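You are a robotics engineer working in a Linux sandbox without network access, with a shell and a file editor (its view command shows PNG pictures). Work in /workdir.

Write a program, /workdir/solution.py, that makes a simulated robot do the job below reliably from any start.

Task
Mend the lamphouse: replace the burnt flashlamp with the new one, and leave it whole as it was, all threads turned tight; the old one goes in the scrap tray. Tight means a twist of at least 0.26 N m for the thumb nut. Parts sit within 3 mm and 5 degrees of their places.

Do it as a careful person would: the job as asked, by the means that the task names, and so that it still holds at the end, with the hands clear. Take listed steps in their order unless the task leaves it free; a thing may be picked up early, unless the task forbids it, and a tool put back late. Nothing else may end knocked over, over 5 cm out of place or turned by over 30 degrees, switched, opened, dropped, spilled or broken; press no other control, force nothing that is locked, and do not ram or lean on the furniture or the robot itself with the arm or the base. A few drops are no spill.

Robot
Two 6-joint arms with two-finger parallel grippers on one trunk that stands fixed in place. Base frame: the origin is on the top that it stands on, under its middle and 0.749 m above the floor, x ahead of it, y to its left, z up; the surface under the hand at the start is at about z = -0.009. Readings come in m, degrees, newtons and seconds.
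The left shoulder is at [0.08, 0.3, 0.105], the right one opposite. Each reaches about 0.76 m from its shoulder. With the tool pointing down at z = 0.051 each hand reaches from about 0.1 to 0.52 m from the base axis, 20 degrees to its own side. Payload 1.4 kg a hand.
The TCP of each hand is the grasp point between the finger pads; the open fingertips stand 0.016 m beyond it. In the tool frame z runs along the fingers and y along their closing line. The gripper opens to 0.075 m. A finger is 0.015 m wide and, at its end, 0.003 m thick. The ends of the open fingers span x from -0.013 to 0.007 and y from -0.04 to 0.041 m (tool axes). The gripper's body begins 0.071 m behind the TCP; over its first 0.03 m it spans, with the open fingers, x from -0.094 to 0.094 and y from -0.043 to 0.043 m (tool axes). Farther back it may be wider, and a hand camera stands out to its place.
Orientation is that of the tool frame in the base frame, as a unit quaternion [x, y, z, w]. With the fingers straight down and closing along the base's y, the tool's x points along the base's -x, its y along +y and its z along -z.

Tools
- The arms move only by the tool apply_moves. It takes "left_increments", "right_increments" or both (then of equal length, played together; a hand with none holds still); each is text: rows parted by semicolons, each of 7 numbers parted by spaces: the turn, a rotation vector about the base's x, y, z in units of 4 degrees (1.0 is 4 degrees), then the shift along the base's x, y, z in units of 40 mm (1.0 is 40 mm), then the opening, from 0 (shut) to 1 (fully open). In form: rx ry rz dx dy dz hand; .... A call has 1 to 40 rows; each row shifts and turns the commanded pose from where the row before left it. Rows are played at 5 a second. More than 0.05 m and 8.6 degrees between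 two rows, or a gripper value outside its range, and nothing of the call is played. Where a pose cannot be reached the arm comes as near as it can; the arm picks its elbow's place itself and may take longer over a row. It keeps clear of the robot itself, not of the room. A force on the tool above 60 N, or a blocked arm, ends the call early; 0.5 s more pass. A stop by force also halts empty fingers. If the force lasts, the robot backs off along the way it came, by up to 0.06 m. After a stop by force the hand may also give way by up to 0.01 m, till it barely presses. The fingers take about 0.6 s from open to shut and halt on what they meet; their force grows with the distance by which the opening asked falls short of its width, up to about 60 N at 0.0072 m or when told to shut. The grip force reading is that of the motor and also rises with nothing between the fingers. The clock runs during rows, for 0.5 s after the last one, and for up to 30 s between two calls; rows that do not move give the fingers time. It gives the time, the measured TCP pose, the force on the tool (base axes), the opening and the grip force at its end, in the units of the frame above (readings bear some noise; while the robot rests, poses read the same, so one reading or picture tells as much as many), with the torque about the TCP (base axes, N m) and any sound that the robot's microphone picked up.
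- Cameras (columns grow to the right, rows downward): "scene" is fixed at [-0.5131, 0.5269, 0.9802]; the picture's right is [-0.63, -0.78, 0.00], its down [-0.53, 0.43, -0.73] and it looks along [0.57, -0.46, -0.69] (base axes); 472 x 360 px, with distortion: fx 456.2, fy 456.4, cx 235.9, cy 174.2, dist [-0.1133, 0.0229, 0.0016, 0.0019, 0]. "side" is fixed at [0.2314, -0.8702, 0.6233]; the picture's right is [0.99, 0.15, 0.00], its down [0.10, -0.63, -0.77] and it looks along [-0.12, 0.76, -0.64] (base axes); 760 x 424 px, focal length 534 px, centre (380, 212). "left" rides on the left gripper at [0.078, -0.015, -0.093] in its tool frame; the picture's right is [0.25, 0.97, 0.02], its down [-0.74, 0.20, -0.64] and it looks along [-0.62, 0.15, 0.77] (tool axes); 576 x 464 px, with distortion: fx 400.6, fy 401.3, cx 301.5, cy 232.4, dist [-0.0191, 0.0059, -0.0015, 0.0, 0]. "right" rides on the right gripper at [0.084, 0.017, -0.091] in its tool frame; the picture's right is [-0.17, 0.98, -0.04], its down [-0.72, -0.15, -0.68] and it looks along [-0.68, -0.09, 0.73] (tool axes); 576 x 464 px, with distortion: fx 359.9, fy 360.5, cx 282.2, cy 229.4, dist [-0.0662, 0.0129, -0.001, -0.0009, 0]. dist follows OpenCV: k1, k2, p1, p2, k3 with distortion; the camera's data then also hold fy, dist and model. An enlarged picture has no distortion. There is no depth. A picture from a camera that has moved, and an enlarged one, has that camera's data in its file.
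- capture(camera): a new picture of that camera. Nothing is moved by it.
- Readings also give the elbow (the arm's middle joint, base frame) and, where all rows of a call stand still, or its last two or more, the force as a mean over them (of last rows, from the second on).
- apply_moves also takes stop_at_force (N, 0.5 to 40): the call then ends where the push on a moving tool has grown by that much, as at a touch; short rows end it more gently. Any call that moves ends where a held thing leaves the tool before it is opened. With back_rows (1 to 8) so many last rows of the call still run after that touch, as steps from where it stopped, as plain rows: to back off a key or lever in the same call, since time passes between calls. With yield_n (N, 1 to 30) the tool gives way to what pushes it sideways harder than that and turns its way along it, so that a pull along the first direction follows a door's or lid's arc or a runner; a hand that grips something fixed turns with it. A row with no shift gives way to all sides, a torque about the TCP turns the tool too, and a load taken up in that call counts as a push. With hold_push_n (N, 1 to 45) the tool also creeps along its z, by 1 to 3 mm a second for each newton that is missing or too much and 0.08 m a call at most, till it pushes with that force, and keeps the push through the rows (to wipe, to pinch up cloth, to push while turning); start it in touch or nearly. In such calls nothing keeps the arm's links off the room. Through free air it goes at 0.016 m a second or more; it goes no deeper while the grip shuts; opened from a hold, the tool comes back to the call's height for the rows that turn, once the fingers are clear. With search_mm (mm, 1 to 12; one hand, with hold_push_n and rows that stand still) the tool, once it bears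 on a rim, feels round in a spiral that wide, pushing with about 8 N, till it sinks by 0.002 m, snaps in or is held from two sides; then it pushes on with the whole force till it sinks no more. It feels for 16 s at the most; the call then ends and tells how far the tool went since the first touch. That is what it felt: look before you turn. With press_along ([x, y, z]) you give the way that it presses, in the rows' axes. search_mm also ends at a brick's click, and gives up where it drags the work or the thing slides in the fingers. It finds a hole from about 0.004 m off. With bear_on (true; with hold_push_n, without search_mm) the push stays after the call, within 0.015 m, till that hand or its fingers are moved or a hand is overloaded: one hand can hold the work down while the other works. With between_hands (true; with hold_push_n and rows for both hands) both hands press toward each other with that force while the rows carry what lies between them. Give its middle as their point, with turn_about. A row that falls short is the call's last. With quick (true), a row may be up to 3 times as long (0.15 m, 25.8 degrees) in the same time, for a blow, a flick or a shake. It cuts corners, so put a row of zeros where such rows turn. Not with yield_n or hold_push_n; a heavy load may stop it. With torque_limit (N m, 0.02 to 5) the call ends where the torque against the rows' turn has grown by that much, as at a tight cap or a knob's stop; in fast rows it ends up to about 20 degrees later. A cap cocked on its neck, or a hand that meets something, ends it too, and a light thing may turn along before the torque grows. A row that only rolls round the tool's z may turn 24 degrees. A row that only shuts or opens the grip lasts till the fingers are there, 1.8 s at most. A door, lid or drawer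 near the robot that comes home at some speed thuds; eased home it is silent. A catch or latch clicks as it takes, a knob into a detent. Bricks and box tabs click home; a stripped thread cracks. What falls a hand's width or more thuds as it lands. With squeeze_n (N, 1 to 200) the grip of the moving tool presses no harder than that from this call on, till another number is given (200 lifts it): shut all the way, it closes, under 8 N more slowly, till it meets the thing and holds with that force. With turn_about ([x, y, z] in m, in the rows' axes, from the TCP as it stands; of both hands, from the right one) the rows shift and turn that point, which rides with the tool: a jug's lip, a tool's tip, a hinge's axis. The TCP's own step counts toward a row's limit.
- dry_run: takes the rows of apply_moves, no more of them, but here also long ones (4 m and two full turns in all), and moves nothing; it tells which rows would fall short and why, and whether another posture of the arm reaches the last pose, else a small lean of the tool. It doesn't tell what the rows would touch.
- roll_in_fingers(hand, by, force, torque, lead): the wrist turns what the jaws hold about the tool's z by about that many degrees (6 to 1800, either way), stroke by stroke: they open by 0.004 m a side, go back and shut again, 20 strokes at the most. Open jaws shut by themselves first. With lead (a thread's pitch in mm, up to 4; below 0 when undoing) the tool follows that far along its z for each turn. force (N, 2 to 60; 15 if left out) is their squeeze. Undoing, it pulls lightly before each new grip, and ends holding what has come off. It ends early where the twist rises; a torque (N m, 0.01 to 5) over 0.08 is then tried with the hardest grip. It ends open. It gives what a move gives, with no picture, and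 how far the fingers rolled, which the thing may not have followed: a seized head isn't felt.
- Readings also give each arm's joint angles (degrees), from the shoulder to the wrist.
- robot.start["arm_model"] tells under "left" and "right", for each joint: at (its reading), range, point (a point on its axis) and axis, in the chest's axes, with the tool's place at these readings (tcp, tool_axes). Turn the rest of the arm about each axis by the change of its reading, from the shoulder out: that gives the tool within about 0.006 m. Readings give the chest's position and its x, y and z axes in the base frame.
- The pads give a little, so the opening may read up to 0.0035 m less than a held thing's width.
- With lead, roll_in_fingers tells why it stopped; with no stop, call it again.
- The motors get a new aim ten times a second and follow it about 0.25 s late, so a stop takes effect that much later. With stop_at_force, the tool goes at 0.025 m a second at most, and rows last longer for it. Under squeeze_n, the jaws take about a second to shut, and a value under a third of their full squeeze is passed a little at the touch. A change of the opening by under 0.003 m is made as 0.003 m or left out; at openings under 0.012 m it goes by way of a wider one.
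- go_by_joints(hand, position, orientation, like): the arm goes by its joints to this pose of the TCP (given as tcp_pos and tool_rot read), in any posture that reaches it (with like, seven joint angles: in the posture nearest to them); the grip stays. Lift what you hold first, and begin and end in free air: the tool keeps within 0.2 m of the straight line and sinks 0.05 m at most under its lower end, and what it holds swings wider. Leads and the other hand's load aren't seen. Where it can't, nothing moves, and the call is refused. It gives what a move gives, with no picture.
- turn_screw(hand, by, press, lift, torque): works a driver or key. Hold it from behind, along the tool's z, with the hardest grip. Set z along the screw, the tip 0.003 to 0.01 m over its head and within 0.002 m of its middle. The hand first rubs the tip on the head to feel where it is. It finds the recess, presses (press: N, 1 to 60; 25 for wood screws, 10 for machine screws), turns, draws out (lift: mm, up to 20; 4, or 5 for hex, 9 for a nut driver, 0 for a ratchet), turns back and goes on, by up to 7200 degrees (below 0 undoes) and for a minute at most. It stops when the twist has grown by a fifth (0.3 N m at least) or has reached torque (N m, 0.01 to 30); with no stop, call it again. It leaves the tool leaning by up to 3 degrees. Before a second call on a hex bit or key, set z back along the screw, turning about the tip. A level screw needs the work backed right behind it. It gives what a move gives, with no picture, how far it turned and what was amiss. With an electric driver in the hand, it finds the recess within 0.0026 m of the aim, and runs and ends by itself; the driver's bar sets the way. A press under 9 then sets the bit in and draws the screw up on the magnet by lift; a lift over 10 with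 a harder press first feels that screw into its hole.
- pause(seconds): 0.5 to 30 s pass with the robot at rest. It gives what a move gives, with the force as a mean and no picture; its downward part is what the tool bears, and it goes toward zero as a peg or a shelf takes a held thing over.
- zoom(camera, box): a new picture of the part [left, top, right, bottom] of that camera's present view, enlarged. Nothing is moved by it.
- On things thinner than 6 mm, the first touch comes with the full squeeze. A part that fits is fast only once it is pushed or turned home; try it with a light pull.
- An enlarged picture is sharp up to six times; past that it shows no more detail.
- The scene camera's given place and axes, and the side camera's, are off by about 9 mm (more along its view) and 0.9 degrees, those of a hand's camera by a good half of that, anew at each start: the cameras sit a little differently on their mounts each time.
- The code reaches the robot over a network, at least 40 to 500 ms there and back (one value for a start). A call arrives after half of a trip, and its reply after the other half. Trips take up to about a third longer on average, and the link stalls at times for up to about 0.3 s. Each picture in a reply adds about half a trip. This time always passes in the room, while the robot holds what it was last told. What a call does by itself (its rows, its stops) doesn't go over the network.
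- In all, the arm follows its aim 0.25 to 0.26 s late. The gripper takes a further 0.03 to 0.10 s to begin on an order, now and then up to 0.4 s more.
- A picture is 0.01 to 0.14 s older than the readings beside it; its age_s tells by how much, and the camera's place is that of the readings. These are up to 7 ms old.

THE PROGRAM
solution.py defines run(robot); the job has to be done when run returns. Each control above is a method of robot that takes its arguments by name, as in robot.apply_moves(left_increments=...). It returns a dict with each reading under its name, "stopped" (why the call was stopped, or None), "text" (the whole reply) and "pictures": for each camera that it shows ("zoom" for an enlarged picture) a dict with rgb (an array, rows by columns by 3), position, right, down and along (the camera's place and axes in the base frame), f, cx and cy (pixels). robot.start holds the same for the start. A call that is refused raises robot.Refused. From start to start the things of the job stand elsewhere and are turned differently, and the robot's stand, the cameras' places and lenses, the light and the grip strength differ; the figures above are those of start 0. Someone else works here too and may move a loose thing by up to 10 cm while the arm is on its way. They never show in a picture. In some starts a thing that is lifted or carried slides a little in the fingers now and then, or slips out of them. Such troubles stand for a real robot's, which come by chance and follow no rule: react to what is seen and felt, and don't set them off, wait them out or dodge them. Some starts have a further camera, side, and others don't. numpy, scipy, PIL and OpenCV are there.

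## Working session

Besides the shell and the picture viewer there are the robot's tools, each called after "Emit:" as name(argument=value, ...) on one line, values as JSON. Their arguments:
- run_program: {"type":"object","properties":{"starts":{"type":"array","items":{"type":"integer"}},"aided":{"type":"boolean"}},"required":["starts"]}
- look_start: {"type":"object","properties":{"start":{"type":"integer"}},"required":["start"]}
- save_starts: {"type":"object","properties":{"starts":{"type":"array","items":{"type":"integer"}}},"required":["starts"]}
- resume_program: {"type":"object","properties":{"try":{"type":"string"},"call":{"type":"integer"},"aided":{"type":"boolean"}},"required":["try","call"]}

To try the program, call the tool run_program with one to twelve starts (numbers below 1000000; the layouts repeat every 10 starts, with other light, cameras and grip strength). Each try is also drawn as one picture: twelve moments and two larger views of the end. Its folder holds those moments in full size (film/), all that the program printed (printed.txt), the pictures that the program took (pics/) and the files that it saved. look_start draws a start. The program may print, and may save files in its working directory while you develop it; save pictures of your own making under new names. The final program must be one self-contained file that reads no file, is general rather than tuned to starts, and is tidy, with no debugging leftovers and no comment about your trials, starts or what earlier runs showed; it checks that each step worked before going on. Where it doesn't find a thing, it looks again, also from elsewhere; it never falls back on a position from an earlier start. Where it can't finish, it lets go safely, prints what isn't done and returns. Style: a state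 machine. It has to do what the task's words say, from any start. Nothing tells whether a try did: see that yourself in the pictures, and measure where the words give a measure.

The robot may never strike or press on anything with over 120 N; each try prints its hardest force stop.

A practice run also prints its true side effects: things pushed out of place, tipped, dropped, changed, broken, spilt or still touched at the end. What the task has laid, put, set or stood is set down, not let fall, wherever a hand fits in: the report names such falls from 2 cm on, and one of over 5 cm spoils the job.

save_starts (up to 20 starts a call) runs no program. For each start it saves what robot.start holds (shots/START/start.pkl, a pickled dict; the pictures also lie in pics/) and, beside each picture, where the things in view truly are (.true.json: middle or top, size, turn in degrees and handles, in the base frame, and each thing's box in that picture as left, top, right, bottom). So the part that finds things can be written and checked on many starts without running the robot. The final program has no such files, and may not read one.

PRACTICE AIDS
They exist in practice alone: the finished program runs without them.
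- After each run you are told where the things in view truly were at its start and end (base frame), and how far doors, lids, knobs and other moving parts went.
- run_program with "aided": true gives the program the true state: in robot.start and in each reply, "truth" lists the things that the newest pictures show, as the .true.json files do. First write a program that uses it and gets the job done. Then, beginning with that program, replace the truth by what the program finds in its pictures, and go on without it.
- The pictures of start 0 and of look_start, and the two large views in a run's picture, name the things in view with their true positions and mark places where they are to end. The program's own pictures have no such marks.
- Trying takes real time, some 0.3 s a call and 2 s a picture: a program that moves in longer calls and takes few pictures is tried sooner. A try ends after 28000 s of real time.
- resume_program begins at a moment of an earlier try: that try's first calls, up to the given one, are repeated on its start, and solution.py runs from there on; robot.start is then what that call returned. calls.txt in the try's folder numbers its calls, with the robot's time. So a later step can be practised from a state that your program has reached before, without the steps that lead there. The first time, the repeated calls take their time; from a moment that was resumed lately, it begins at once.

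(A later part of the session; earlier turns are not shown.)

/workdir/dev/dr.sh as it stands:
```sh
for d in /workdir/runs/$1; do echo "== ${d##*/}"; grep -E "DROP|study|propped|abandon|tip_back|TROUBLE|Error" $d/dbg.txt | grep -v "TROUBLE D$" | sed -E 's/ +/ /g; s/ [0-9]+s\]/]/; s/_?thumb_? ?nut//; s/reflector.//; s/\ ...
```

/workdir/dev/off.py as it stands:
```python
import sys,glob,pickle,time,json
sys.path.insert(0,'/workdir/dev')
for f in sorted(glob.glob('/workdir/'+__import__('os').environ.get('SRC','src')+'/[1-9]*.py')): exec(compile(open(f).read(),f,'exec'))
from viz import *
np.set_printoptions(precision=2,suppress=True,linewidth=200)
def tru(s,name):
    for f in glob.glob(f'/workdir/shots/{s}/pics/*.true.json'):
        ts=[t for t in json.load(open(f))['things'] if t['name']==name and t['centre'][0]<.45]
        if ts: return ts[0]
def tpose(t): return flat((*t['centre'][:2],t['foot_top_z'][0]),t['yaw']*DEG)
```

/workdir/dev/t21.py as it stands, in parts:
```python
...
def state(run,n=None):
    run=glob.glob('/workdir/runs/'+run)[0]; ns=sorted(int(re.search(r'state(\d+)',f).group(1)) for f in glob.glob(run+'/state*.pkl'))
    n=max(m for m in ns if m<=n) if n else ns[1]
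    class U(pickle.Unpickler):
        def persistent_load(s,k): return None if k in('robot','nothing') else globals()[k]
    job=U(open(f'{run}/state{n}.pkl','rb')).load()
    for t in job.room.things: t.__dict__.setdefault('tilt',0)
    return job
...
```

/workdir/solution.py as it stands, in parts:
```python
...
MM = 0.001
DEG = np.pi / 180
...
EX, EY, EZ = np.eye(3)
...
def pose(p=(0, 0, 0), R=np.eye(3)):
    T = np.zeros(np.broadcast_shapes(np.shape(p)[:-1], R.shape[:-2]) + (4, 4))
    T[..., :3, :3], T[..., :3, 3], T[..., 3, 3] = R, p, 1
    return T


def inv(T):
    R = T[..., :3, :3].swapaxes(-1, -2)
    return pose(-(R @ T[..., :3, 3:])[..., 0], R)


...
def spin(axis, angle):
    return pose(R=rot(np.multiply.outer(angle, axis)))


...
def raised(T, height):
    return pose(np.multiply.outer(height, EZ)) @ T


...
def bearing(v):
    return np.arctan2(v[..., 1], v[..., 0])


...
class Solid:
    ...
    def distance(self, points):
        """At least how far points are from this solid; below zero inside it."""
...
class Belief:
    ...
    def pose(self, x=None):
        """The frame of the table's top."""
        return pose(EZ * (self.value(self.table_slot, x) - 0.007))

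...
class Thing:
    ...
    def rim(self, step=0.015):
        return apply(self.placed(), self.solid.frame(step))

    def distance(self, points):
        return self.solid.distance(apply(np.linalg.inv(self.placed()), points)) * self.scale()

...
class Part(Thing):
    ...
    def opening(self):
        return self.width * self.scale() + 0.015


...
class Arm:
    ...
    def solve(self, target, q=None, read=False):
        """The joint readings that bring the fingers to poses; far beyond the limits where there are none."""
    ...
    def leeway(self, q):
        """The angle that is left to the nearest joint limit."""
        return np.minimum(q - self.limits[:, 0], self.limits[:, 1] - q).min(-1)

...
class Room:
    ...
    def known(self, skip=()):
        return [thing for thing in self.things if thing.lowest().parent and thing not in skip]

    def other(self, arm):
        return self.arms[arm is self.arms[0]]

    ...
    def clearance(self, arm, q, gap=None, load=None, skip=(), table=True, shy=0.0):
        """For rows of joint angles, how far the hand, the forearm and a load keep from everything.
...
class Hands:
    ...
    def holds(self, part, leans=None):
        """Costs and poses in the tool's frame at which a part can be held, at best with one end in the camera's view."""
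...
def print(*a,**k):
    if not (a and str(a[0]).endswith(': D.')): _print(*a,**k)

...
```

Emit:
run_program(starts=[51,52,54,55,58,60,61,62,65,66,68,69], aided=true)

```text
start 51: the program ran to its end; ended at 1106 s after 882 calls; force stops 0; side effects: none; picture: runs/027_start51/film.png
truly, at the start (base frame, m): lamphouse body middle [0.182, 0.236, 0.028], turned -112.0 degrees; new flashlamp middle [0.244, 0.429, 0.009], turned 28.0 degrees; reflector hood middle [0.182, 0.236, 0.035], turned -112.0 degrees; clamp plate middle [0.182, 0.236, 0.056], turned -112.0 degrees; thumb nut middle [0.211, 0.309, 0.063], turned -112.0 degrees; thumb nut middle [0.152, 0.163, 0.064], turned 12.0 degrees; scrap top [0.163, -0.085, -0.006], turned -101.0 degrees; leaflet middle [0.378, 0.164, 0.123], turned -102.0 degrees; lamp cradle middle [0.244, 0.428, 0.0], turned -152.0 degrees; leaflet middle [0.584, 0.177, 0.123], turned 78.0 degrees; white tray middle [0.669, -0.435, 0.004], turned 78.0 degrees; scrap tray middle [0.163, -0.085, 0.004], turned -101.0 degrees; grating case middle [0.742, -0.183, 0.004], turned 161.0 degrees; yellow coax plug middle [0.04, -0.433, -0.002], turned -102.0 degrees; white flat box left front ear middle [0.69, -0.039, -0.008], turned to -0.0 degrees (shut 90.0, open 0.0); yellow coax plug middle [0.029, -0.483, -0.002], turned -102.0 degrees
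truly, at the end (base frame, m): lamphouse body middle [0.18, 0.236, 0.028], turned -112.0 degrees; new flashlamp middle [0.18, 0.236, 0.035], turned 68.0 degrees; reflector hood middle [0.18, 0.236, 0.035], turned -112.0 degrees; clamp plate middle [0.179, 0.236, 0.056], turned -112.0 degrees; thumb nut middle [0.209, 0.309, 0.064], turned -103.0 degrees; thumb nut middle [0.15, 0.163, 0.064], turned -95.0 degrees; burnt flashlamp middle [0.163, -0.086, 0.0], turned 78.0 degrees; scrap top [0.163, -0.085, -0.006], turned -101.0 degrees; yellow coax plug middle [0.04, -0.433, -0.002], turned -102.0 degrees; yellow coax plug middle [0.029, -0.483, -0.002], turned -102.0 degrees; leaflet middle [0.381, 0.163, 0.123], turned -103.0 degrees; scrap tray middle [0.163, -0.085, 0.004], turned -101.0 degrees; yellow coax lead middle [-0.067, -0.437, -0.007]; lamp cradle middle [0.239, 0.44, 0.0], turned -143.0 degrees; leaflet middle [0.584, 0.177, 0.123], turned 78.0 degrees
truly, parts that move: white flat box left front ear turns from 90 (shut) to 0 (open) degrees: -0 at the start, -0 to -0 on the way, -0 at the end; white flat box left lid wing turns from 90 (shut) to 0 (open) degrees: 0 at the start, 0 to 0 on the way, 0 at the end
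While trying to fit the new flashlamp: the aim has moved.
sim 1105.7 calls 882 real 1397 cpu 60

start 52: the program ran to its end; ended at 1215 s after 861 calls; force stops 0; side effects: none; picture: runs/027_start52/film.png
truly, at the start (base frame, m): lamphouse body middle [0.153, 0.0, 0.036], turned -82.0 degrees; new flashlamp middle [0.186, 0.252, 0.015], turned 129.0 degrees; reflector hood middle [0.153, 0.0, 0.044], turned -82.0 degrees; clamp plate middle [0.153, 0.0, 0.068], turned -82.0 degrees; thumb nut middle [0.14, 0.089, 0.078], turned -164.0 degrees; thumb nut middle [0.166, -0.088, 0.077], turned 45.0 degrees; scrap top [0.239, -0.321, -0.002], turned -78.0 degrees; lamp cradle middle [0.187, 0.252, 0.004], turned -51.0 degrees; scrap tray middle [0.239, -0.321, 0.007], turned -78.0 degrees; leaflet middle [0.353, -0.034, 0.127], turned -81.0 degrees; leaflet middle [0.541, 0.052, 0.127], turned 99.0 degrees; yellow coax plug middle [0.252, -0.712, 0.001], turned -81.0 degrees; cage parts tray middle [0.443, 0.607, 0.012], turned -112.0 degrees; yellow coax plug middle [0.26, -0.763, 0.001], turned -81.0 degrees; white flat box left lid wing middle [0.677, 0.206, -0.005], turned to 0.0 degrees (shut 90.0, open 0.0); yellow coax lead middle [0.154, -0.754, -0.003]
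truly, at the end (base frame, m): lamphouse body middle [0.152, 0.0, 0.036], turned -82.0 degrees; new flashlamp middle [0.232, 0.074, 0.0], turned 99.0 degrees; reflector hood middle [0.22, 0.311, 0.01], turned -51.0 degrees; clamp plate middle [0.304, 0.311, 0.003], turned -58.0 degrees; thumb nut middle [0.188, 0.355, 0.007], turned 129.0 degrees; thumb nut middle [0.177, -0.181, 0.002], turned 42.0 degrees; burnt flashlamp middle [0.239, -0.322, 0.004], turned -78.0 degrees; scrap top [0.237, -0.322, -0.002], turned -78.0 degrees; scrap tray middle [0.237, -0.322, 0.007], turned -78.0 degrees; lamp cradle middle [0.186, 0.251, 0.004], turned -51.0 degrees; yellow coax plug middle [0.252, -0.712, 0.001], turned -81.0 degrees; yellow coax lead middle [0.154, -0.754, -0.003]; cage parts tray middle [0.443, 0.607, 0.012], turned -112.0 degrees; yellow coax plug middle [0.26, -0.763, 0.001], turned -81.0 degrees; cage plate middle [0.089, 0.856, 0.0], turned -77.0 degrees; cage plate middle [0.183, 0.871, 0.0], turned -87.0 degrees
truly, parts that move: white flat box left lid wing turns from 90 (shut) to 0 (open) degrees: 0 at the start, 0 to 0 on the way, 0 at the end; white flat box lid turns from 90 (shut) to 0 (open) degrees: 0 at the start, 0 to 0 on the way, 0 at the end; white flat box left front ear turns from 90 (shut) to 0 (open) degrees: -0 at the start, -0 to -0 on the way, -0 at the end; white flat box lid flap turns from 90 (shut) to 0 (open) degrees: 0 at the start, 0 to 0 on the way, 0 at the end
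While trying to get ready again: the new flashlamp is nowhere to be seen.
While trying to get ready again: the new flashlamp is nowhere to be seen.
While trying to get ready again: the new flashlamp is nowhere to be seen.
Not done: fit the new flashlamp; fit the reflector hood; fit the clamp plate; screw on the first thumb nut; screw on the second thumb nut; draw the second thumb nut snug; tighten the first thumb nut; tighten the second thumb nut; try both thumb nuts again; look the work over.
sim 1215.2 calls 861 real 1253 cpu 96

start 54: the program ran to its end; ended at 848 s after 536 calls; force stops 0; side effects: none; picture: runs/027_start54/film.png
truly, at the start (base frame, m): 
truly, at the end (base frame, m): lamphouse body middle [0.217, 0.112, 0.035], turned -96.0 degrees; new flashlamp middle [0.277, 0.337, 0.015], turned 78.0 degrees; reflector hood middle [0.217, 0.112, 0.042], turned -96.0 degrees; clamp plate middle [0.217, 0.112, 0.064], turned -96.0 degrees; thumb nut middle [0.226, 0.192, 0.071], turned 140.0 degrees; thumb nut middle [0.214, 0.082, 0.08], turned 97.0 degrees; scrap top [0.189, -0.206, 0.0], turned -94.0 degrees; yellow coax plug middle [0.076, -0.575, 0.003], turned -100.0 degrees; lamp cradle middle [0.277, 0.338, 0.006], turned -102.0 degrees; yellow coax plug middle [0.067, -0.626, 0.003], turned -100.0 degrees; yellow coax lead middle [-0.03, -0.583, -0.001]; scrap tray middle [0.189, -0.206, 0.009], turned -94.0 degrees
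truly, parts that move: white flat box left front ear turns from 90 (shut) to 0 (open) degrees: -0 at the start, -0 to -0 on the way, -0 at the end
While trying to get ready again: the second thumb nut is nowhere to be seen.
While trying to get ready again: the second thumb nut is nowhere to be seen.
While trying to get ready again: the second thumb nut is nowhere to be seen.
Not done: take off the second thumb nut; take off the first thumb nut; lift off the clamp plate; lift off the reflector hood; lay the burnt flashlamp in the scrap tray; fit the new flashlamp; fit the reflector hood; fit the clamp plate; screw on the first thumb nut; screw on the second thumb nut; draw the second thumb nut snug; tighten the first thumb nut; tighten the second thumb nut; try both thumb nuts again; look the work over.
sim 847.8 calls 536 real 950 cpu 192

start 55: the program ran to its end; ended at 1140 s after 913 calls; force stops 0; side effects: none; picture: runs/027_start55/film.png
truly, at the start (base frame, m): lamphouse body middle [0.186, 0.088, 0.034], turned -91.0 degrees; new flashlamp middle [0.187, 0.361, 0.015], turned 99.0 degrees; reflector hood middle [0.186, 0.088, 0.041], turned -91.0 degrees; clamp plate middle [0.186, 0.089, 0.063], turned -91.0 degrees; thumb nut middle [0.188, 0.169, 0.069], turned -91.0 degrees; thumb nut middle [0.185, 0.008, 0.07], turned 151.0 degrees; scrap top [0.206, -0.189, 0.0], turned -92.0 degrees; lamp cradle middle [0.187, 0.361, 0.005], turned -81.0 degrees; scrap tray middle [0.206, -0.189, 0.01], turned -92.0 degrees; leaflet middle [0.378, 0.084, 0.128], turned -92.0 degrees; leaflet middle [0.579, 0.13, 0.128], turned 88.0 degrees; yellow coax plug middle [0.144, -0.561, 0.003], turned -92.0 degrees; white flat box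 left front ear middle [0.72, -0.065, -0.003], turned to -0.0 degrees (shut 90.0, open 0.0); white tray middle [0.765, -0.458, 0.011], turned 88.0 degrees; yellow coax plug middle [0.142, -0.613, 0.003], turned -92.0 degrees
truly, at the end (base frame, m): lamphouse body middle [0.185, 0.089, 0.034], turned -91.0 degrees; new flashlamp middle [0.185, 0.089, 0.041], turned -91.0 degrees; reflector hood middle [0.185, 0.09, 0.041], turned -91.0 degrees; clamp plate middle [0.184, 0.089, 0.063], turned -91.0 degrees; thumb nut middle [0.184, 0.009, 0.071], turned 58.0 degrees; thumb nut middle [0.186, 0.169, 0.07], turned 18.0 degrees; burnt flashlamp middle [0.205, -0.189, 0.006], turned -92.0 degrees; scrap top [0.206, -0.189, 0.0], turned -92.0 degrees; yellow coax plug middle [0.144, -0.561, 0.003], turned -92.0 degrees; leaflet middle [0.383, 0.083, 0.128], turned -93.0 degrees; yellow coax plug middle [0.142, -0.613, 0.003], turned -92.0 degrees; scrap tray middle [0.206, -0.189, 0.01], turned -92.0 degrees; yellow coax lead middle [0.04, -0.583, -0.002]; lamp cradle middle [0.186, 0.368, 0.005], turned -81.0 degrees; leaflet middle [0.579, 0.13, 0.128], turned 88.0 degrees
truly, parts that move: white flat box left front ear turns from 90 (shut) to 0 (open) degrees: -0 at the start, -0 to -0 on the way, -0 at the end
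While trying to screw on the second thumb nut: the aim has moved.
sim 1139.7 calls 913 real 1457 cpu 104

start 58: the program ran to its end; ended at 1470 s after 933 calls; force stops 0; side effects: none; picture: runs/027_start58/film.png
truly, at the start (base frame, m): lamphouse body middle [0.207, 0.04, 0.037], turned -103.0 degrees; new flashlamp middle [0.285, 0.358, 0.017], turned 132.0 degrees; reflector hood middle [0.207, 0.04, 0.044], turned -103.0 degrees; clamp plate middle [0.207, 0.04, 0.067], turned -103.0 degrees; thumb nut middle [0.226, 0.122, 0.076], turned 125.0 degrees; thumb nut middle [0.187, -0.042, 0.075], turned 174.0 degrees; scrap top [0.198, -0.227, 0.001], turned -91.0 degrees; lamp cradle middle [0.285, 0.358, 0.007], turned -48.0 degrees; scrap tray middle [0.198, -0.227, 0.011], turned -91.0 degrees; leaflet middle [0.381, 0.045, 0.13], turned -96.0 degrees; leaflet middle [0.584, 0.08, 0.13], turned 84.0 degrees; white flat box left front ear middle [0.713, -0.124, -0.002], turned to -0.0 degrees (shut 90.0, open 0.0); grating case middle [0.807, -0.316, 0.01], turned 129.0 degrees; yellow coax plug middle [0.109, -0.585, 0.004], turned -96.0 degrees; white flat box inner wall middle [0.809, -0.191, -0.002], turned to 0.0 degrees (shut 90.0, open 0.0); white flat box left side middle [0.724, -0.017, -0.002], turned to -0.0 degrees (shut 90.0, open 0.0)
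truly, at the end (base frame, m): lamphouse body middle [0.206, 0.043, 0.037], turned -104.0 degrees; new flashlamp middle [0.206, 0.042, 0.044], turned -104.0 degrees; reflector hood middle [0.206, 0.043, 0.044], turned -104.0 degrees; clamp plate middle [0.206, 0.044, 0.067], turned -104.0 degrees; thumb nut middle [0.227, 0.124, 0.075], turned 169.0 degrees; thumb nut middle [0.185, -0.039, 0.076], turned 158.0 degrees; burnt flashlamp middle [0.19, -0.231, 0.007], turned -90.0 degrees; scrap top [0.194, -0.228, 0.001], turned -91.0 degrees; yellow coax plug middle [0.109, -0.585, 0.004], turned -96.0 degrees; leaflet middle [0.381, 0.045, 0.13], turned -96.0 degrees; scrap tray middle [0.194, -0.228, 0.011], turned -91.0 degrees; yellow coax plug middle [0.104, -0.636, 0.004], turned -96.0 degrees; yellow coax lead middle [0.003, -0.6, 0.0]; lamp cradle middle [0.283, 0.357, 0.007], turned -49.0 degrees; leaflet middle [0.584, 0.08, 0.13], turned 84.0 degrees
truly, parts that move: white flat box left front ear turns from 90 (shut) to 0 (open) degrees: -0 at the start, -0 to -0 on the way, -0 at the end; white flat box inner wall turns from 90 (shut) to 0 (open) degrees: 0 at the start, 0 to 0 on the way, 0 at the end; white flat box left side turns from 90 (shut) to 0 (open) degrees: -0 at the start, -0 to -0 on the way, -0 at the end; white flat box left lid wing turns from 90 (shut) to 0 (open) degrees: 0 at the start, 0 to 0 on the way, 0 at the end
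sim 1469.4 calls 933 real 1715 cpu 117

start 60: the program ran to its end; ended at 1230 s after 762 calls; force stops 0; side effects: wj flash old was dropped, not set down; picture: runs/027_start60/film.png
truly, at the start (base frame, m): lamphouse body middle [0.197, -0.145, 0.032], turned -71.0 degrees; new flashlamp middle [0.113, 0.126, 0.011], turned 58.0 degrees; reflector hood middle [0.197, -0.145, 0.039], turned -71.0 degrees; clamp plate middle [0.197, -0.145, 0.062], turned -71.0 degrees; thumb nut middle [0.169, -0.064, 0.071], turned 133.0 degrees; thumb nut middle [0.225, -0.225, 0.07], turned -9.0 degrees; scrap top [0.262, -0.37, -0.005], turned -81.0 degrees; scrap tray middle [0.262, -0.37, 0.005], turned -81.0 degrees; leaflet middle [0.379, -0.069, 0.124], turned -81.0 degrees; leaflet middle [0.567, 0.015, 0.124], turned 99.0 degrees; lamp cradle middle [0.114, 0.125, 0.001], turned -122.0 degrees; white flat box left lid wing middle [0.705, 0.168, -0.007], turned to 0.0 degrees (shut 90.0, open 0.0); cage parts tray middle [0.528, 0.611, 0.009], turned -81.0 degrees; white flat box lid flap middle [0.782, 0.275, -0.007], turned to 0.0 degrees (shut 90.0, open 0.0); white flat box lid middle [0.796, 0.179, -0.007], turned to 0.0 degrees (shut 90.0, open 0.0)
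truly, at the end (base frame, m): lamphouse body middle [0.197, -0.145, 0.032], turned -71.0 degrees; new flashlamp middle [0.197, -0.145, 0.039], turned 109.0 degrees; reflector hood middle [0.196, -0.146, 0.039], turned -71.0 degrees; clamp plate middle [0.197, -0.145, 0.062], turned -70.0 degrees; thumb nut middle [0.169, -0.065, 0.071], turned -28.0 degrees; thumb nut middle [0.225, -0.225, 0.071], turned 149.0 degrees; burnt flashlamp middle [0.254, -0.348, 0.001], turned -66.0 degrees; scrap top [0.263, -0.371, -0.005], turned -81.0 degrees; scrap tray middle [0.263, -0.371, 0.005], turned -81.0 degrees; leaflet middle [0.386, -0.067, 0.124], turned -81.0 degrees; lamp cradle middle [0.114, 0.125, 0.001], turned -122.0 degrees; cage plate middle [0.122, 0.822, -0.003], turned -77.0 degrees; cage plate middle [0.216, 0.837, -0.003], turned -87.0 degrees; leaflet middle [0.569, 0.015, 0.124], turned 99.0 degrees; cage parts tray middle [0.528, 0.611, 0.009], turned -81.0 degrees; head plate middle [0.31, 0.851, 0.0], turned -78.0 degrees
truly, parts that move: white flat box left lid wing turns from 90 (shut) to 0 (open) degrees: 0 at the start, 0 to 0 on the way, 0 at the end; white flat box lid flap turns from 90 (shut) to 0 (open) degrees: 0 at the start, 0 to 0 on the way, 0 at the end; white flat box lid turns from 90 (shut) to 0 (open) degrees: 0 at the start, 0 to 0 on the way, 0 at the end
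sim 1229.5 calls 762 real 1398 cpu 71

start 61: the program ran to its end; ended at 624 s after 446 calls; force stops 0; side effects: wj flash old was dropped, not set down; picture: runs/027_start61/film.png
truly, at the start (base frame, m): lamphouse body middle [0.182, 0.236, 0.028], turned -112.0 degrees; new flashlamp middle [0.244, 0.429, 0.009], turned 28.0 degrees; reflector hood middle [0.182, 0.236, 0.035], turned -112.0 degrees; clamp plate middle [0.182, 0.236, 0.056], turned -112.0 degrees; thumb nut middle [0.211, 0.309, 0.063], turned -112.0 degrees; thumb nut middle [0.152, 0.163, 0.064], turned 12.0 degrees; scrap top [0.163, -0.085, -0.006], turned -101.0 degrees; leaflet middle [0.378, 0.164, 0.123], turned -102.0 degrees; lamp cradle middle [0.244, 0.428, 0.0], turned -152.0 degrees; leaflet middle [0.584, 0.177, 0.123], turned 78.0 degrees; white tray middle [0.669, -0.435, 0.004], turned 78.0 degrees; scrap tray middle [0.163, -0.085, 0.004], turned -101.0 degrees; grating case middle [0.742, -0.183, 0.004], turned 161.0 degrees; yellow coax plug middle [0.04, -0.433, -0.002], turned -102.0 degrees; white flat box left front ear middle [0.69, -0.039, -0.008], turned to -0.0 degrees (shut 90.0, open 0.0); yellow coax plug middle [0.029, -0.483, -0.002], turned -102.0 degrees
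truly, at the end (base frame, m): lamphouse body middle [0.182, 0.236, 0.028], turned -112.0 degrees; new flashlamp middle [0.244, 0.429, 0.009], turned 28.0 degrees; reflector hood middle [0.136, 0.093, 0.004], turned 157.0 degrees; clamp plate middle [0.418, 0.489, -0.001], turned 36.0 degrees; thumb nut middle [0.375, 0.524, -0.002], turned 164.0 degrees; thumb nut middle [0.233, 0.142, -0.002], turned -177.0 degrees; burnt flashlamp middle [0.236, 0.167, -0.004], turned -142.0 degrees; scrap top [0.163, -0.085, -0.006], turned -101.0 degrees; lamp cradle middle [0.244, 0.428, 0.0], turned -152.0 degrees; yellow coax plug middle [0.04, -0.433, -0.002], turned -102.0 degrees; yellow coax plug middle [0.029, -0.483, -0.002], turned -102.0 degrees; yellow coax lead middle [-0.067, -0.437, -0.007]; leaflet middle [0.378, 0.164, 0.123], turned -102.0 degrees; scrap tray middle [0.163, -0.085, 0.004], turned -101.0 degrees
truly, parts that move: white flat box left front ear turns from 90 (shut) to 0 (open) degrees: -0 at the start, -0 to -0 on the way, -0 at the end; white flat box left lid wing turns from 90 (shut) to 0 (open) degrees: 0 at the start, 0 to 0 on the way, 0 at the end
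While trying to lay the burnt flashlamp in the scrap tray: no hand can bring the burnt flashlamp there.
While trying to lay the burnt flashlamp in the scrap tray: no hand can bring the burnt flashlamp there.
While trying to lay the burnt flashlamp in the scrap tray: no hand can bring the burnt flashlamp there.
Not done: lay the burnt flashlamp in the scrap tray; fit the new flashlamp; fit the reflector hood; fit the clamp plate; screw on the first thumb nut; screw on the second thumb nut; draw the second thumb nut snug; tighten the first thumb nut; tighten the second thumb nut; try both thumb nuts again; look the work over.
sim 624.0 calls 446 real 815 cpu 32

start 62: the program ran to its end; ended at 1299 s after 874 calls; force stops 0; side effects: none; picture: runs/027_start62/film.png
truly, at the start (base frame, m): lamphouse body middle [0.153, 0.0, 0.036], turned -82.0 degrees; new flashlamp middle [0.186, 0.252, 0.015], turned 129.0 degrees; reflector hood middle [0.153, 0.0, 0.044], turned -82.0 degrees; clamp plate middle [0.153, 0.0, 0.068], turned -82.0 degrees; thumb nut middle [0.14, 0.089, 0.078], turned -164.0 degrees; thumb nut middle [0.166, -0.088, 0.077], turned 45.0 degrees; scrap top [0.239, -0.321, -0.002], turned -78.0 degrees; lamp cradle middle [0.187, 0.252, 0.004], turned -51.0 degrees; scrap tray middle [0.239, -0.321, 0.007], turned -78.0 degrees; leaflet middle [0.353, -0.034, 0.127], turned -81.0 degrees; leaflet middle [0.541, 0.052, 0.127], turned 99.0 degrees; cage parts tray middle [0.443, 0.607, 0.012], turned -112.0 degrees; white flat box left lid wing middle [0.677, 0.206, -0.005], turned to 0.0 degrees (shut 90.0, open 0.0); yellow coax lead middle [0.154, -0.754, -0.003]
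truly, at the end (base frame, m): 
truly, parts that move: white flat box left lid wing turns from 90 (shut) to 0 (open) degrees: 0 at the start, 0 to 0 on the way, 0 at the end; white flat box lid flap turns from 90 (shut) to 0 (open) degrees: 0 at the start, 0 to 0 on the way, 0 at the end; white flat box left front ear turns from 90 (shut) to 0 (open) degrees: -0 at the start, -0 to -0 on the way, -0 at the end
sim 1298.5 calls 874 real 1505 cpu 106

start 65: the program ran to its end; ended at 533 s after 377 calls; force stops 0; side effects: wj flash old was dropped, not set down; picture: runs/027_start65/film.png
truly, at the start (base frame, m): lamphouse body middle [0.186, 0.088, 0.034], turned -91.0 degrees; new flashlamp middle [0.187, 0.361, 0.015], turned 99.0 degrees; reflector hood middle [0.186, 0.088, 0.041], turned -91.0 degrees; clamp plate middle [0.186, 0.089, 0.063], turned -91.0 degrees; thumb nut middle [0.188, 0.169, 0.069], turned -91.0 degrees; thumb nut middle [0.185, 0.008, 0.07], turned 151.0 degrees; scrap top [0.206, -0.189, 0.0], turned -92.0 degrees; lamp cradle middle [0.187, 0.361, 0.005], turned -81.0 degrees; scrap tray middle [0.206, -0.189, 0.01], turned -92.0 degrees; leaflet middle [0.378, 0.084, 0.128], turned -92.0 degrees; leaflet middle [0.579, 0.13, 0.128], turned 88.0 degrees; white flat box left front ear middle [0.72, -0.065, -0.003], turned to -0.0 degrees (shut 90.0, open 0.0); white tray middle [0.765, -0.458, 0.011], turned 88.0 degrees; yellow coax plug middle [0.142, -0.613, 0.003], turned -92.0 degrees
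truly, at the end (base frame, m): lamphouse body middle [0.185, 0.088, 0.034], turned -92.0 degrees; new flashlamp middle [0.187, 0.361, 0.015], turned 99.0 degrees; reflector hood middle [0.354, -0.208, 0.009], turned 177.0 degrees; clamp plate middle [0.362, 0.378, 0.004], turned 2.0 degrees; thumb nut middle [0.298, 0.452, 0.003], turned 147.0 degrees; thumb nut middle [0.223, 0.252, 0.003], turned -87.0 degrees; burnt flashlamp middle [0.272, 0.011, 0.002], turned -93.0 degrees; scrap top [0.206, -0.189, 0.0], turned -92.0 degrees; yellow coax plug middle [0.144, -0.561, 0.003], turned -92.0 degrees; lamp cradle middle [0.187, 0.361, 0.005], turned -81.0 degrees; yellow coax plug middle [0.142, -0.613, 0.003], turned -92.0 degrees; yellow coax lead middle [0.04, -0.583, -0.002]; scrap tray middle [0.206, -0.189, 0.01], turned -92.0 degrees; leaflet middle [0.378, 0.084, 0.128], turned -92.0 degrees
truly, parts that move: white flat box left front ear turns from 90 (shut) to 0 (open) degrees: -0 at the start, -0 to -0 on the way, -0 at the end; white flat box left lid wing turns from 90 (shut) to 0 (open) degrees: 0 at the start, 0 to 0 on the way, 0 at the end
While trying to lay the burnt flashlamp in the scrap tray: no hand can bring the burnt flashlamp there.
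While trying to lay the burnt flashlamp in the scrap tray: no hand can bring the burnt flashlamp there.
While trying to lay the burnt flashlamp in the scrap tray: no hand can bring the burnt flashlamp there.
Not done: lay the burnt flashlamp in the scrap tray; fit the new flashlamp; fit the reflector hood; fit the clamp plate; screw on the first thumb nut; screw on the second thumb nut; draw the second thumb nut snug; tighten the first thumb nut; tighten the second thumb nut; try both thumb nuts again; look the work over.
sim 533.0 calls 377 real 698 cpu 48

start 66: the program ran to its end; ended at 747 s after 538 calls; force stops 0; side effects: none; picture: runs/027_start66/film.png
truly, at the start (base frame, m): lamphouse body middle [0.231, 0.127, 0.038], turned -105.0 degrees; new flashlamp middle [0.25, 0.413, 0.016], turned 79.0 degrees; reflector hood middle [0.231, 0.127, 0.046], turned -105.0 degrees; clamp plate middle [0.231, 0.127, 0.071], turned -105.0 degrees; thumb nut middle [0.254, 0.215, 0.078], turned -105.0 degrees; thumb nut middle [0.208, 0.039, 0.079], turned -126.0 degrees; scrap top [0.189, -0.157, -0.001], turned -94.0 degrees; lamp cradle middle [0.251, 0.412, 0.006], turned -101.0 degrees; leaflet middle [0.395, 0.089, 0.127], turned -101.0 degrees; scrap tray middle [0.189, -0.157, 0.009], turned -94.0 degrees; leaflet middle [0.6, 0.105, 0.127], turned 79.0 degrees; white flat box left front ear middle [0.71, -0.109, -0.004], turned to -0.0 degrees (shut 90.0, open 0.0); grating case middle [0.783, -0.252, 0.008], turned 172.0 degrees; yellow coax plug middle [0.067, -0.513, 0.002], turned -101.0 degrees; white tray middle [0.742, -0.517, 0.011], turned 112.0 degrees; white flat box inner wall middle [0.799, -0.185, -0.004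], turned to 0.0 degrees (shut 90.0, open 0.0)
truly, at the end (base frame, m): lamphouse body middle [0.231, 0.127, 0.038], turned -105.0 degrees; new flashlamp middle [0.231, 0.127, 0.046], turned -104.0 degrees; reflector hood middle [0.232, 0.127, 0.046], turned -104.0 degrees; clamp plate middle [0.231, 0.127, 0.071], turned -105.0 degrees; thumb nut middle [0.13, 0.283, 0.008], turned -65.0 degrees; thumb nut middle [0.343, 0.463, 0.003], turned 11.0 degrees; burnt flashlamp middle [0.189, -0.158, 0.005], turned -94.0 degrees; scrap top [0.189, -0.157, -0.001], turned -94.0 degrees; yellow coax plug middle [0.067, -0.513, 0.002], turned -101.0 degrees; lamp cradle middle [0.25, 0.413, 0.006], turned -102.0 degrees; yellow coax plug middle [0.057, -0.564, 0.002], turned -101.0 degrees; yellow coax lead middle [-0.04, -0.519, -0.003]; scrap tray middle [0.189, -0.157, 0.009], turned -94.0 degrees
truly, parts that move: white flat box left front ear turns from 90 (shut) to 0 (open) degrees: -0 at the start, -0 to -0 on the way, -0 at the end; white flat box inner wall turns from 90 (shut) to 0 (open) degrees: 0 at the start, 0 to 0 on the way, 0 at the end
While trying to screw on the first thumb nut: no hand can stand the first thumb nut up.
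While trying to screw on the first thumb nut: no hand can stand the first thumb nut up.
While trying to screw on the first thumb nut: no hand can stand the first thumb nut up.
While trying to screw on the first thumb nut: no hand can stand the first thumb nut up.
Not done: screw on the first thumb nut; screw on the second thumb nut; draw the second thumb nut snug; tighten the first thumb nut; tighten the second thumb nut; try both thumb nuts again; look the work over.
sim 746.8 calls 538 real 937 cpu 72

start 68: the program ran to its end; ended at 720 s after 543 calls; force stops 0; side effects: wj flash old was dropped, not set down; picture: runs/027_start68/film.png
truly, at the start (base frame, m): lamphouse body middle [0.207, 0.04, 0.037], turned -103.0 degrees; new flashlamp middle [0.285, 0.358, 0.017], turned 132.0 degrees; reflector hood middle [0.207, 0.04, 0.044], turned -103.0 degrees; clamp plate middle [0.207, 0.04, 0.067], turned -103.0 degrees; thumb nut middle [0.226, 0.122, 0.076], turned 125.0 degrees; thumb nut middle [0.187, -0.042, 0.075], turned 174.0 degrees; scrap top [0.198, -0.227, 0.001], turned -91.0 degrees; lamp cradle middle [0.285, 0.358, 0.007], turned -48.0 degrees; scrap tray middle [0.198, -0.227, 0.011], turned -91.0 degrees; leaflet middle [0.381, 0.045, 0.13], turned -96.0 degrees; leaflet middle [0.584, 0.08, 0.13], turned 84.0 degrees; grating case middle [0.807, -0.316, 0.01], turned 129.0 degrees; white flat box inner wall middle [0.809, -0.191, -0.002], turned to 0.0 degrees (shut 90.0, open 0.0); white flat box left side middle [0.724, -0.017, -0.002], turned to -0.0 degrees (shut 90.0, open 0.0)
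truly, at the end (base frame, m): lamphouse body middle [0.207, 0.04, 0.037], turned -103.0 degrees; new flashlamp middle [0.285, 0.358, 0.017], turned 132.0 degrees; reflector hood middle [0.349, -0.262, 0.011], turned 154.0 degrees; clamp plate middle [0.199, 0.231, 0.006], turned -127.0 degrees; thumb nut middle [0.237, 0.191, 0.005], turned -31.0 degrees; thumb nut middle [0.369, 0.376, 0.005], turned -96.0 degrees; burnt flashlamp middle [0.235, -0.083, 0.003], turned -120.0 degrees; scrap top [0.198, -0.227, 0.001], turned -91.0 degrees; yellow coax plug middle [0.109, -0.585, 0.004], turned -96.0 degrees; lamp cradle middle [0.285, 0.358, 0.007], turned -48.0 degrees; yellow coax plug middle [0.104, -0.636, 0.004], turned -96.0 degrees; yellow coax lead middle [0.003, -0.6, 0.0]; scrap tray middle [0.198, -0.227, 0.011], turned -91.0 degrees
truly, parts that move: white flat box inner wall turns from 90 (shut) to 0 (open) degrees: 0 at the start, 0 to 0 on the way, 0 at the end; white flat box left side turns from 90 (shut) to 0 (open) degrees: -0 at the start, -0 to -0 on the way, -0 at the end; white flat box left front ear turns from 90 (shut) to 0 (open) degrees: -0 at the start, -0 to -0 on the way, -0 at the end; white flat box wall top turns from 90 (shut) to 0 (open) degrees: -0 at the start, -0 to -0 on the way, -0 at the end
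While trying to lay the burnt flashlamp in the scrap tray: no hand can bring the burnt flashlamp there.
While trying to lay the burnt flashlamp in the scrap tray: no hand can bring the burnt flashlamp there.
While trying to lay the burnt flashlamp in the scrap tray: no hand can bring the burnt flashlamp there.
Not done: lay the burnt flashlamp in the scrap tray; fit the new flashlamp; fit the reflector hood; fit the clamp plate; screw on the first thumb nut; screw on the second thumb nut; draw the second thumb nut snug; tighten the first thumb nut; tighten the second thumb nut; try both thumb nuts again; look the work over.
sim 720.1 calls 543 real 870 cpu 53

start 69: the program ran to its end; ended at 680 s after 397 calls; force stops 0; side effects: wj flash old was dropped, not set down; picture: runs/027_start69/film.png
truly, at the start (base frame, m): lamphouse body middle [0.236, 0.177, 0.037], turned -107.0 degrees; new flashlamp middle [0.23, 0.421, 0.015], turned 56.0 degrees; reflector hood middle [0.236, 0.177, 0.045], turned -107.0 degrees; clamp plate middle [0.236, 0.177, 0.07], turned -107.0 degrees; thumb nut middle [0.262, 0.264, 0.078], turned 35.0 degrees; thumb nut middle [0.209, 0.09, 0.078], turned 35.0 degrees; scrap top [0.168, -0.105, -0.002], turned -105.0 degrees; lamp cradle middle [0.23, 0.421, 0.005], turned -124.0 degrees; leaflet middle [0.395, 0.125, 0.127], turned -105.0 degrees; scrap tray middle [0.168, -0.105, 0.007], turned -105.0 degrees; white tray middle [0.627, -0.511, 0.008], turned 103.0 degrees; leaflet middle [0.601, 0.127, 0.127], turned 75.0 degrees; grating case middle [0.732, -0.283, 0.008], turned 138.0 degrees; white flat box left front ear middle [0.696, -0.094, -0.005], turned to -0.0 degrees (shut 90.0, open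 0.0); white flat box inner wall middle [0.78, -0.175, -0.005], turned to 0.0 degrees (shut 90.0, open 0.0); white flat box wall top middle [0.787, -0.148, -0.005], turned to -0.0 degrees (shut 90.0, open 0.0)
truly, at the end (base frame, m): lamphouse body middle [0.236, 0.177, 0.037], turned -107.0 degrees; new flashlamp middle [0.23, 0.421, 0.015], turned 56.0 degrees; reflector hood middle [0.118, 0.111, 0.009], turned -117.0 degrees; clamp plate middle [0.417, 0.429, 0.004], turned -167.0 degrees; thumb nut middle [0.284, 0.352, 0.002], turned 17.0 degrees; thumb nut middle [0.215, -0.007, 0.007], turned -59.0 degrees; burnt flashlamp middle [0.141, -0.006, 0.0], turned -166.0 degrees; scrap top [0.168, -0.105, -0.002], turned -105.0 degrees; lamp cradle middle [0.23, 0.421, 0.005], turned -124.0 degrees; yellow coax plug middle [0.027, -0.455, 0.001], turned -105.0 degrees; yellow coax plug middle [0.014, -0.505, 0.001], turned -105.0 degrees; yellow coax lead middle [-0.08, -0.453, -0.003]; scrap tray middle [0.168, -0.105, 0.007], turned -105.0 degrees; leaflet middle [0.395, 0.125, 0.127], turned -105.0 degrees
truly, parts that move: white flat box left front ear turns from 90 (shut) to 0 (open) degrees: -0 at the start, -0 to -0 on the way, -0 at the end; white flat box inner wall turns from 90 (shut) to 0 (open) degrees: 0 at the start, 0 to 0 on the way, 0 at the end; white flat box wall top turns from 90 (shut) to 0 (open) degrees: -0 at the start, -0 to -0 on the way, -0 at the end
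While trying to lay the burnt flashlamp in the scrap tray: no hand can bring the burnt flashlamp there.
While trying to lay the burnt flashlamp in the scrap tray: no hand can bring the burnt flashlamp there.
While trying to lay the burnt flashlamp in the scrap tray: no hand can bring the burnt flashlamp there.
Not done: lay the burnt flashlamp in the scrap tray; fit the new flashlamp; fit the reflector hood; fit the clamp plate; screw on the first thumb nut; screw on the second thumb nut; draw the second thumb nut snug; tighten the first thumb nut; tighten the second thumb nut; try both thumb nuts again; look the work over.
sim 679.6 calls 397 real 793 cpu 38
```

```bash
cd /workdir && cp builds/final_v1.py solution.py
bash dev/dr.sh '027*' | cut -c1-700; cd dev; cat > t29.py <<'E'
from t21 import *
for s in (61,65,68,69):
    job=state(f'027_start{s}',9999); h=job.hands; part=job.room.old_lamp; T=part.pose()
    print(s,'at',T[:3,3]/MM,'yaw %.0f pitch %.0f roll %.0f'%(bearing(T[:,0])/DEG,*np.arcsin(T[2,:2])/DEG),{o.name:round(o.distance(part.rim(.002)).min()/MM) for o in job.room.known([part]) if o.distance(part.rim(.002)).min()<.03})
    for arm in job.room.arms:
      for roll in (0,-16,16,-32,32):
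        best=[]
        for shy in (.018,0):
          cl=[]
          for c,hold in zip(*h.holds(part)):
            tools=part.pose()@part.turns@spin(EX,roll*DEG)@inv(hold); q=arm.solve(np.stack([tools,raised(tools,.02)])); ok=arm.leeway(q).min(0)>1.5*DEG
            cl+=list(np.where(ok,job.room.clearance(arm,q,part.opening(),np.zeros((0,3)),[part,job.room.other(arm)],False,shy).min(0),-.099))
          best.append(round(max(cl)/MM))
        print(arm.side[0],roll,best,end='; ')
    print()
E
python3 t29.py
```

```text
== 027_start51
[34] study L lamphouse -> True tilt 0 TRUE tilt 0 d [-3 -1 -2];[60] study L lamp_cradle -> True tilt 0 TRUE tilt 0 d [-7 -6 0];[352] DROP clamp plate [298 339 160];[369] propped L clamp_plate -> False pitch 24 roll 0;[369] study L clamp_plate -> False tilt 0 TRUE tilt 0 d [18 11 43];[379] study L clamp_plate -> True tilt 0 TRUE tilt 0 d [-7 -9 4];[443] TROUBLE the aim has moved;[546] DROP clamp plate [260 298 80];[561] study L clamp_plate -> True tilt 0 TRUE tilt 17 d [-6 -6 1];[585] study L clamp_plate -> True tilt 0 TRUE tilt 17 d [-9 -7 -2];
== 027_start52
[55] study L lamp_cradle -> True tilt 0 TRUE tilt 0 d [5 -1 3];[329] DROP hood [253 315 101];[351] propped L hood -> False pitch 24 roll 0;[351] study L hood -> False tilt 0 TRUE tilt 1 d [41 7 28];[385] study L hood -> True tilt 0 TRUE tilt 1 d [6 -4 1];[436] DROP new flashlamp [201 59 136];[453] propped L new_flashlamp -> False pitch 0 roll 0;[453] study L new_flashlamp -> False tilt 0 TRUE tilt 63 d [-39 -32 2];[470] propped L new_flashlamp -> False pitch 24 roll 0;[470] study L new_flashlamp -> False tilt 0 TRUE tilt 63 d [-192 106 26];[487] propped L new_flashlamp -> False pitch 8 roll 0;[487] study L new_flashlamp -> False tilt 0 TRUE tilt 63 d [-29 186 10];[507] study L new_flashlamp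 
== 027_start54
[153] DROP second  [206 111 117];[170] study L second -> False tilt 0 TRUE tilt 34 d [-9 46 -77];[187] study L second -> False tilt 90 TRUE tilt 0 d [-202 6 -63];[204] study L second -> False tilt 41 TRUE tilt 34 d [-282 34 -75];[233] study L second -> False tilt 41 TRUE tilt 34 d [-289 -11 -75];[250] study L second -> False tilt 0 TRUE tilt 0 d [148 142 -68];[272] study L second -> False tilt 41 TRUE tilt 34 d [76 -2 -75];[277] TROUBLE the second  is nowhere to be seen;[299] study R second -> False tilt 41 at [512 -282 5];[319] study L second -> False tilt 90 TRUE tilt 0 d [-202 6 -63];[348] study R second -> False tilt 0 TRUE tilt 34 d [28 -600 -77];[376] study R second -> False tilt 41 TR
== 027_start55
[282] DROP clamp plate [226 210 158];[299] propped L clamp_plate -> False pitch 24 roll 0;[299] study L clamp_plate -> False tilt 0 TRUE tilt 16 d [-20 -2 33];[326] propped L clamp_plate -> True pitch -0 roll 16;[326] study L clamp_plate -> True tilt 0 TRUE tilt 16 d [-9 1 -1];[592] DROP first  [222 339 93];[610] study L first -> False tilt 41 TRUE tilt 40 d [-10 -25 1];[627] study L first -> True tilt 0 TRUE tilt 0 d [-12 2 2];[781] study L second -> True tilt 41 TRUE tilt 40 d [-14 1 1];[781] TROUBLE the aim has moved;[783] tip_back second;
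== 027_start58
[34] study L lamphouse -> True tilt 0 TRUE tilt 0 d [-6 4 2];[182] DROP second  [202 153 153];[199] study L second -> False tilt 90 TRUE tilt 0 d [-39 35 -64];[216] study L second -> True tilt 90 TRUE tilt 90 d [-7 5 4];[494] DROP hood [200 -217 153];[526] propped R hood -> True pitch 0 roll 1;[526] study R hood -> True tilt 0 TRUE tilt 0 d [-4 2 4];[735] tip_back second;[778] study L second -> True tilt 90 TRUE tilt 90 d [-9 9 4];[778] tip_back second;[824] study L second -> True tilt 0 TRUE tilt 0 d [-12 6 3];
== 027_start60
[31] study R lamphouse -> True tilt 0 TRUE tilt 0 d [-1 -1 -1];[41] study R scrap_tray -> True tilt 0 TRUE tilt 0 d [-7 -4 3];[67] study L lamp_cradle -> True tilt 0 TRUE tilt 0 d [-2 3 2];[376] DROP burnt flashlamp [262 -341 76];[388] study R burnt_flashlamp -> True tilt 0 TRUE tilt 165 d [-1 -18 5];[495] DROP clamp plate [181 -81 118];[513] propped R clamp_plate -> False pitch -16 roll 0;[513] study R clamp_plate -> False tilt 0 TRUE tilt 0 d [-61 -51 29];[523] study R clamp_plate -> True tilt 0 TRUE tilt 0 d [-4 -1 2];
== 027_start61
[52] study L lamp_cradle -> True tilt 0 TRUE tilt 0 d [-4 -9 -0];[409] DROP burnt flashlamp [179 179 114];[426] propped L burnt_flashlamp -> False pitch 24 roll 0;[426] study L burnt_flashlamp -> False tilt 0 TRUE tilt 111 d [-53 3 24];[436] study L burnt_flashlamp -> True tilt 0 TRUE tilt 111 d [-220 71 0];[437] TROUBLE no hand can bring the burnt flashlamp there;[439] TROUBLE no hand can bring the burnt flashlamp there;[441] TROUBLE no hand can bring the burnt flashlamp there;
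== 027_start62
[180] DROP second  [216 -160 46];[199] study R second -> False tilt 41 TRUE tilt 140 d [39 -40 -2];[211] study R second -> False tilt 41 TRUE tilt 140 d [32 -34 -2];[228] study R second -> True tilt 41 TRUE tilt 140 d [-1 1 -2];[505] DROP hood [236 -137 151];[527] propped R hood -> False pitch -16 roll 0;[527] study R hood -> False tilt 0 TRUE tilt 90 d [-11 10 18];[544] study R hood -> True tilt 90 TRUE tilt 90 d [-0 -2 2];[544] tip_back hood;[595] study R hood -> True tilt 0 TRUE tilt 0 d [-2 -3 2];[781] tip_back second;
== 027_start65
[356] DROP burnt flashlamp [236 6 89];[368] study R burnt_flashlamp -> True tilt 0 TRUE tilt 67 d [-4 -13 0];[368] TROUBLE no hand can bring the burnt flashlamp there;[370] TROUBLE no hand can bring the burnt flashlamp there;[372] TROUBLE no hand can bring the burnt flashlamp there;
== 027_start66
[231] DROP first  [206 268 99];[249] study L first -> False tilt 41 TRUE tilt 90 d [50 -1 -3];[261] study L first -> False tilt 0 TRUE tilt 90 d [66 -10 -6];[278] study L first -> True tilt 90 TRUE tilt 90 d [1 -3 1];[526] tip_back first;[526] TROUBLE no hand can stand the first  up;[529] tip_back first;[529] TROUBLE no hand can stand the first  up;[531] tip_back first;[531] TROUBLE no hand can stand the first  up;[533] tip_back first;[533] TROUBLE no hand can stand the first  up;
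== 027_start68
[374] DROP burnt flashlamp [237 -114 108];[393] propped R burnt_flashlamp -> False pitch -24 roll 0;[393] study R burnt_flashlamp -> False tilt 0 TRUE tilt 4 d [-3 -49 25];[410] propped R burnt_flashlamp -> False pitch 8 roll 0;[410] study R burnt_flashlamp -> False tilt 0 at [436 -233 13];[430] propped L burnt_flashlamp -> False pitch -8 roll 0;[430] study L burnt_flashlamp -> False tilt 0 TRUE tilt 4 d [-49 269 10];[450] study L burnt_flashlamp -> False tilt 0 at [-48 309 5];[473] propped L burnt_flashlamp -> False pitch -16 roll 0;[473] study L burnt_flashlamp -> False tilt 0 TRUE tilt 4 d [-91 128 18];[493] propped R burnt_flashlamp -> False pitch 0 roll 0;[493] study R burnt_flashlamp -
== 027_start69
[52] study L lamp_cradle -> True tilt 0 TRUE tilt 0 d [-16 0 3];[325] DROP burnt flashlamp [190 48 118];[343] propped L burnt_flashlamp -> False pitch 0 roll 0;[343] study L burnt_flashlamp -> False tilt 0 TRUE tilt 68 d [51 38 2];[360] propped L burnt_flashlamp -> False pitch 0 roll 0;[360] study L burnt_flashlamp -> False tilt 0 at [287 179 2];[387] propped R burnt_flashlamp -> True pitch 0 roll 2;[387] study R burnt_flashlamp -> True tilt 0 TRUE tilt 68 d [-8 -1 3];[388] TROUBLE no hand can bring the burnt flashlamp there;[390] TROUBLE no hand can bring the burnt flashlamp there;[392] TROUBLE no hand can bring the burnt flashlamp there;
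61 at [ 15.85 238.47  -3.54] yaw -90 pitch 0 roll 0 {'stand': 0}
l 0 [-34, -16]; l -16 [-31, -13]; l 16 [-37, -21]; l -32 [-30, -12]; l 32 [-30, -12]; r 0 [-34, -16]; r -16 [-36, -18]; r 16 [-46, -28]; r -32 [-36, -18]; r 32 [-66, -48]; 
65 at [267.51  -1.84   2.44] yaw -91 pitch -1 roll 0 {'leaflet': 1}
l 0 [-9, -9]; l -16 [-7, -7]; l 16 [-23, -23]; l -32 [-5, -5]; l 32 [-75, -75]; r 0 [-10, -10]; r -16 [-23, -23]; r 16 [-7, -7]; r -32 [-75, -75]; r 32 [-4, -4]; 
68 at [ 369.46 -246.55    4.73] yaw -25 pitch 0 roll 0 {'reflector hood': 0}
l 0 [-99, -99]; l -16 [-99, -99]; l 16 [-17, -17]; l -32 [-99, -99]; l 32 [-45, -45]; r 0 [-12, -12]; r -16 [-14, -14]; r 16 [-10, -10]; r -32 [-15, -15]; r 32 [-35, -35]; 
69 at [132.52  -7.23   2.79] yaw -165 pitch 0 roll 2 {'stand': 18, 'scrap tray': 0, 'second thumb nut': -4}
l 0 [-5, -3]; l -16 [-2, 5]; l 16 [-4, -2]; l -32 [-4, -3]; l 32 [-14, -12]; r 0 [-6, -3]; r -16 [-5, -4]; r 16 [-8, -7]; r -32 [-5, 2]; r 32 [-26, -8]; 
```

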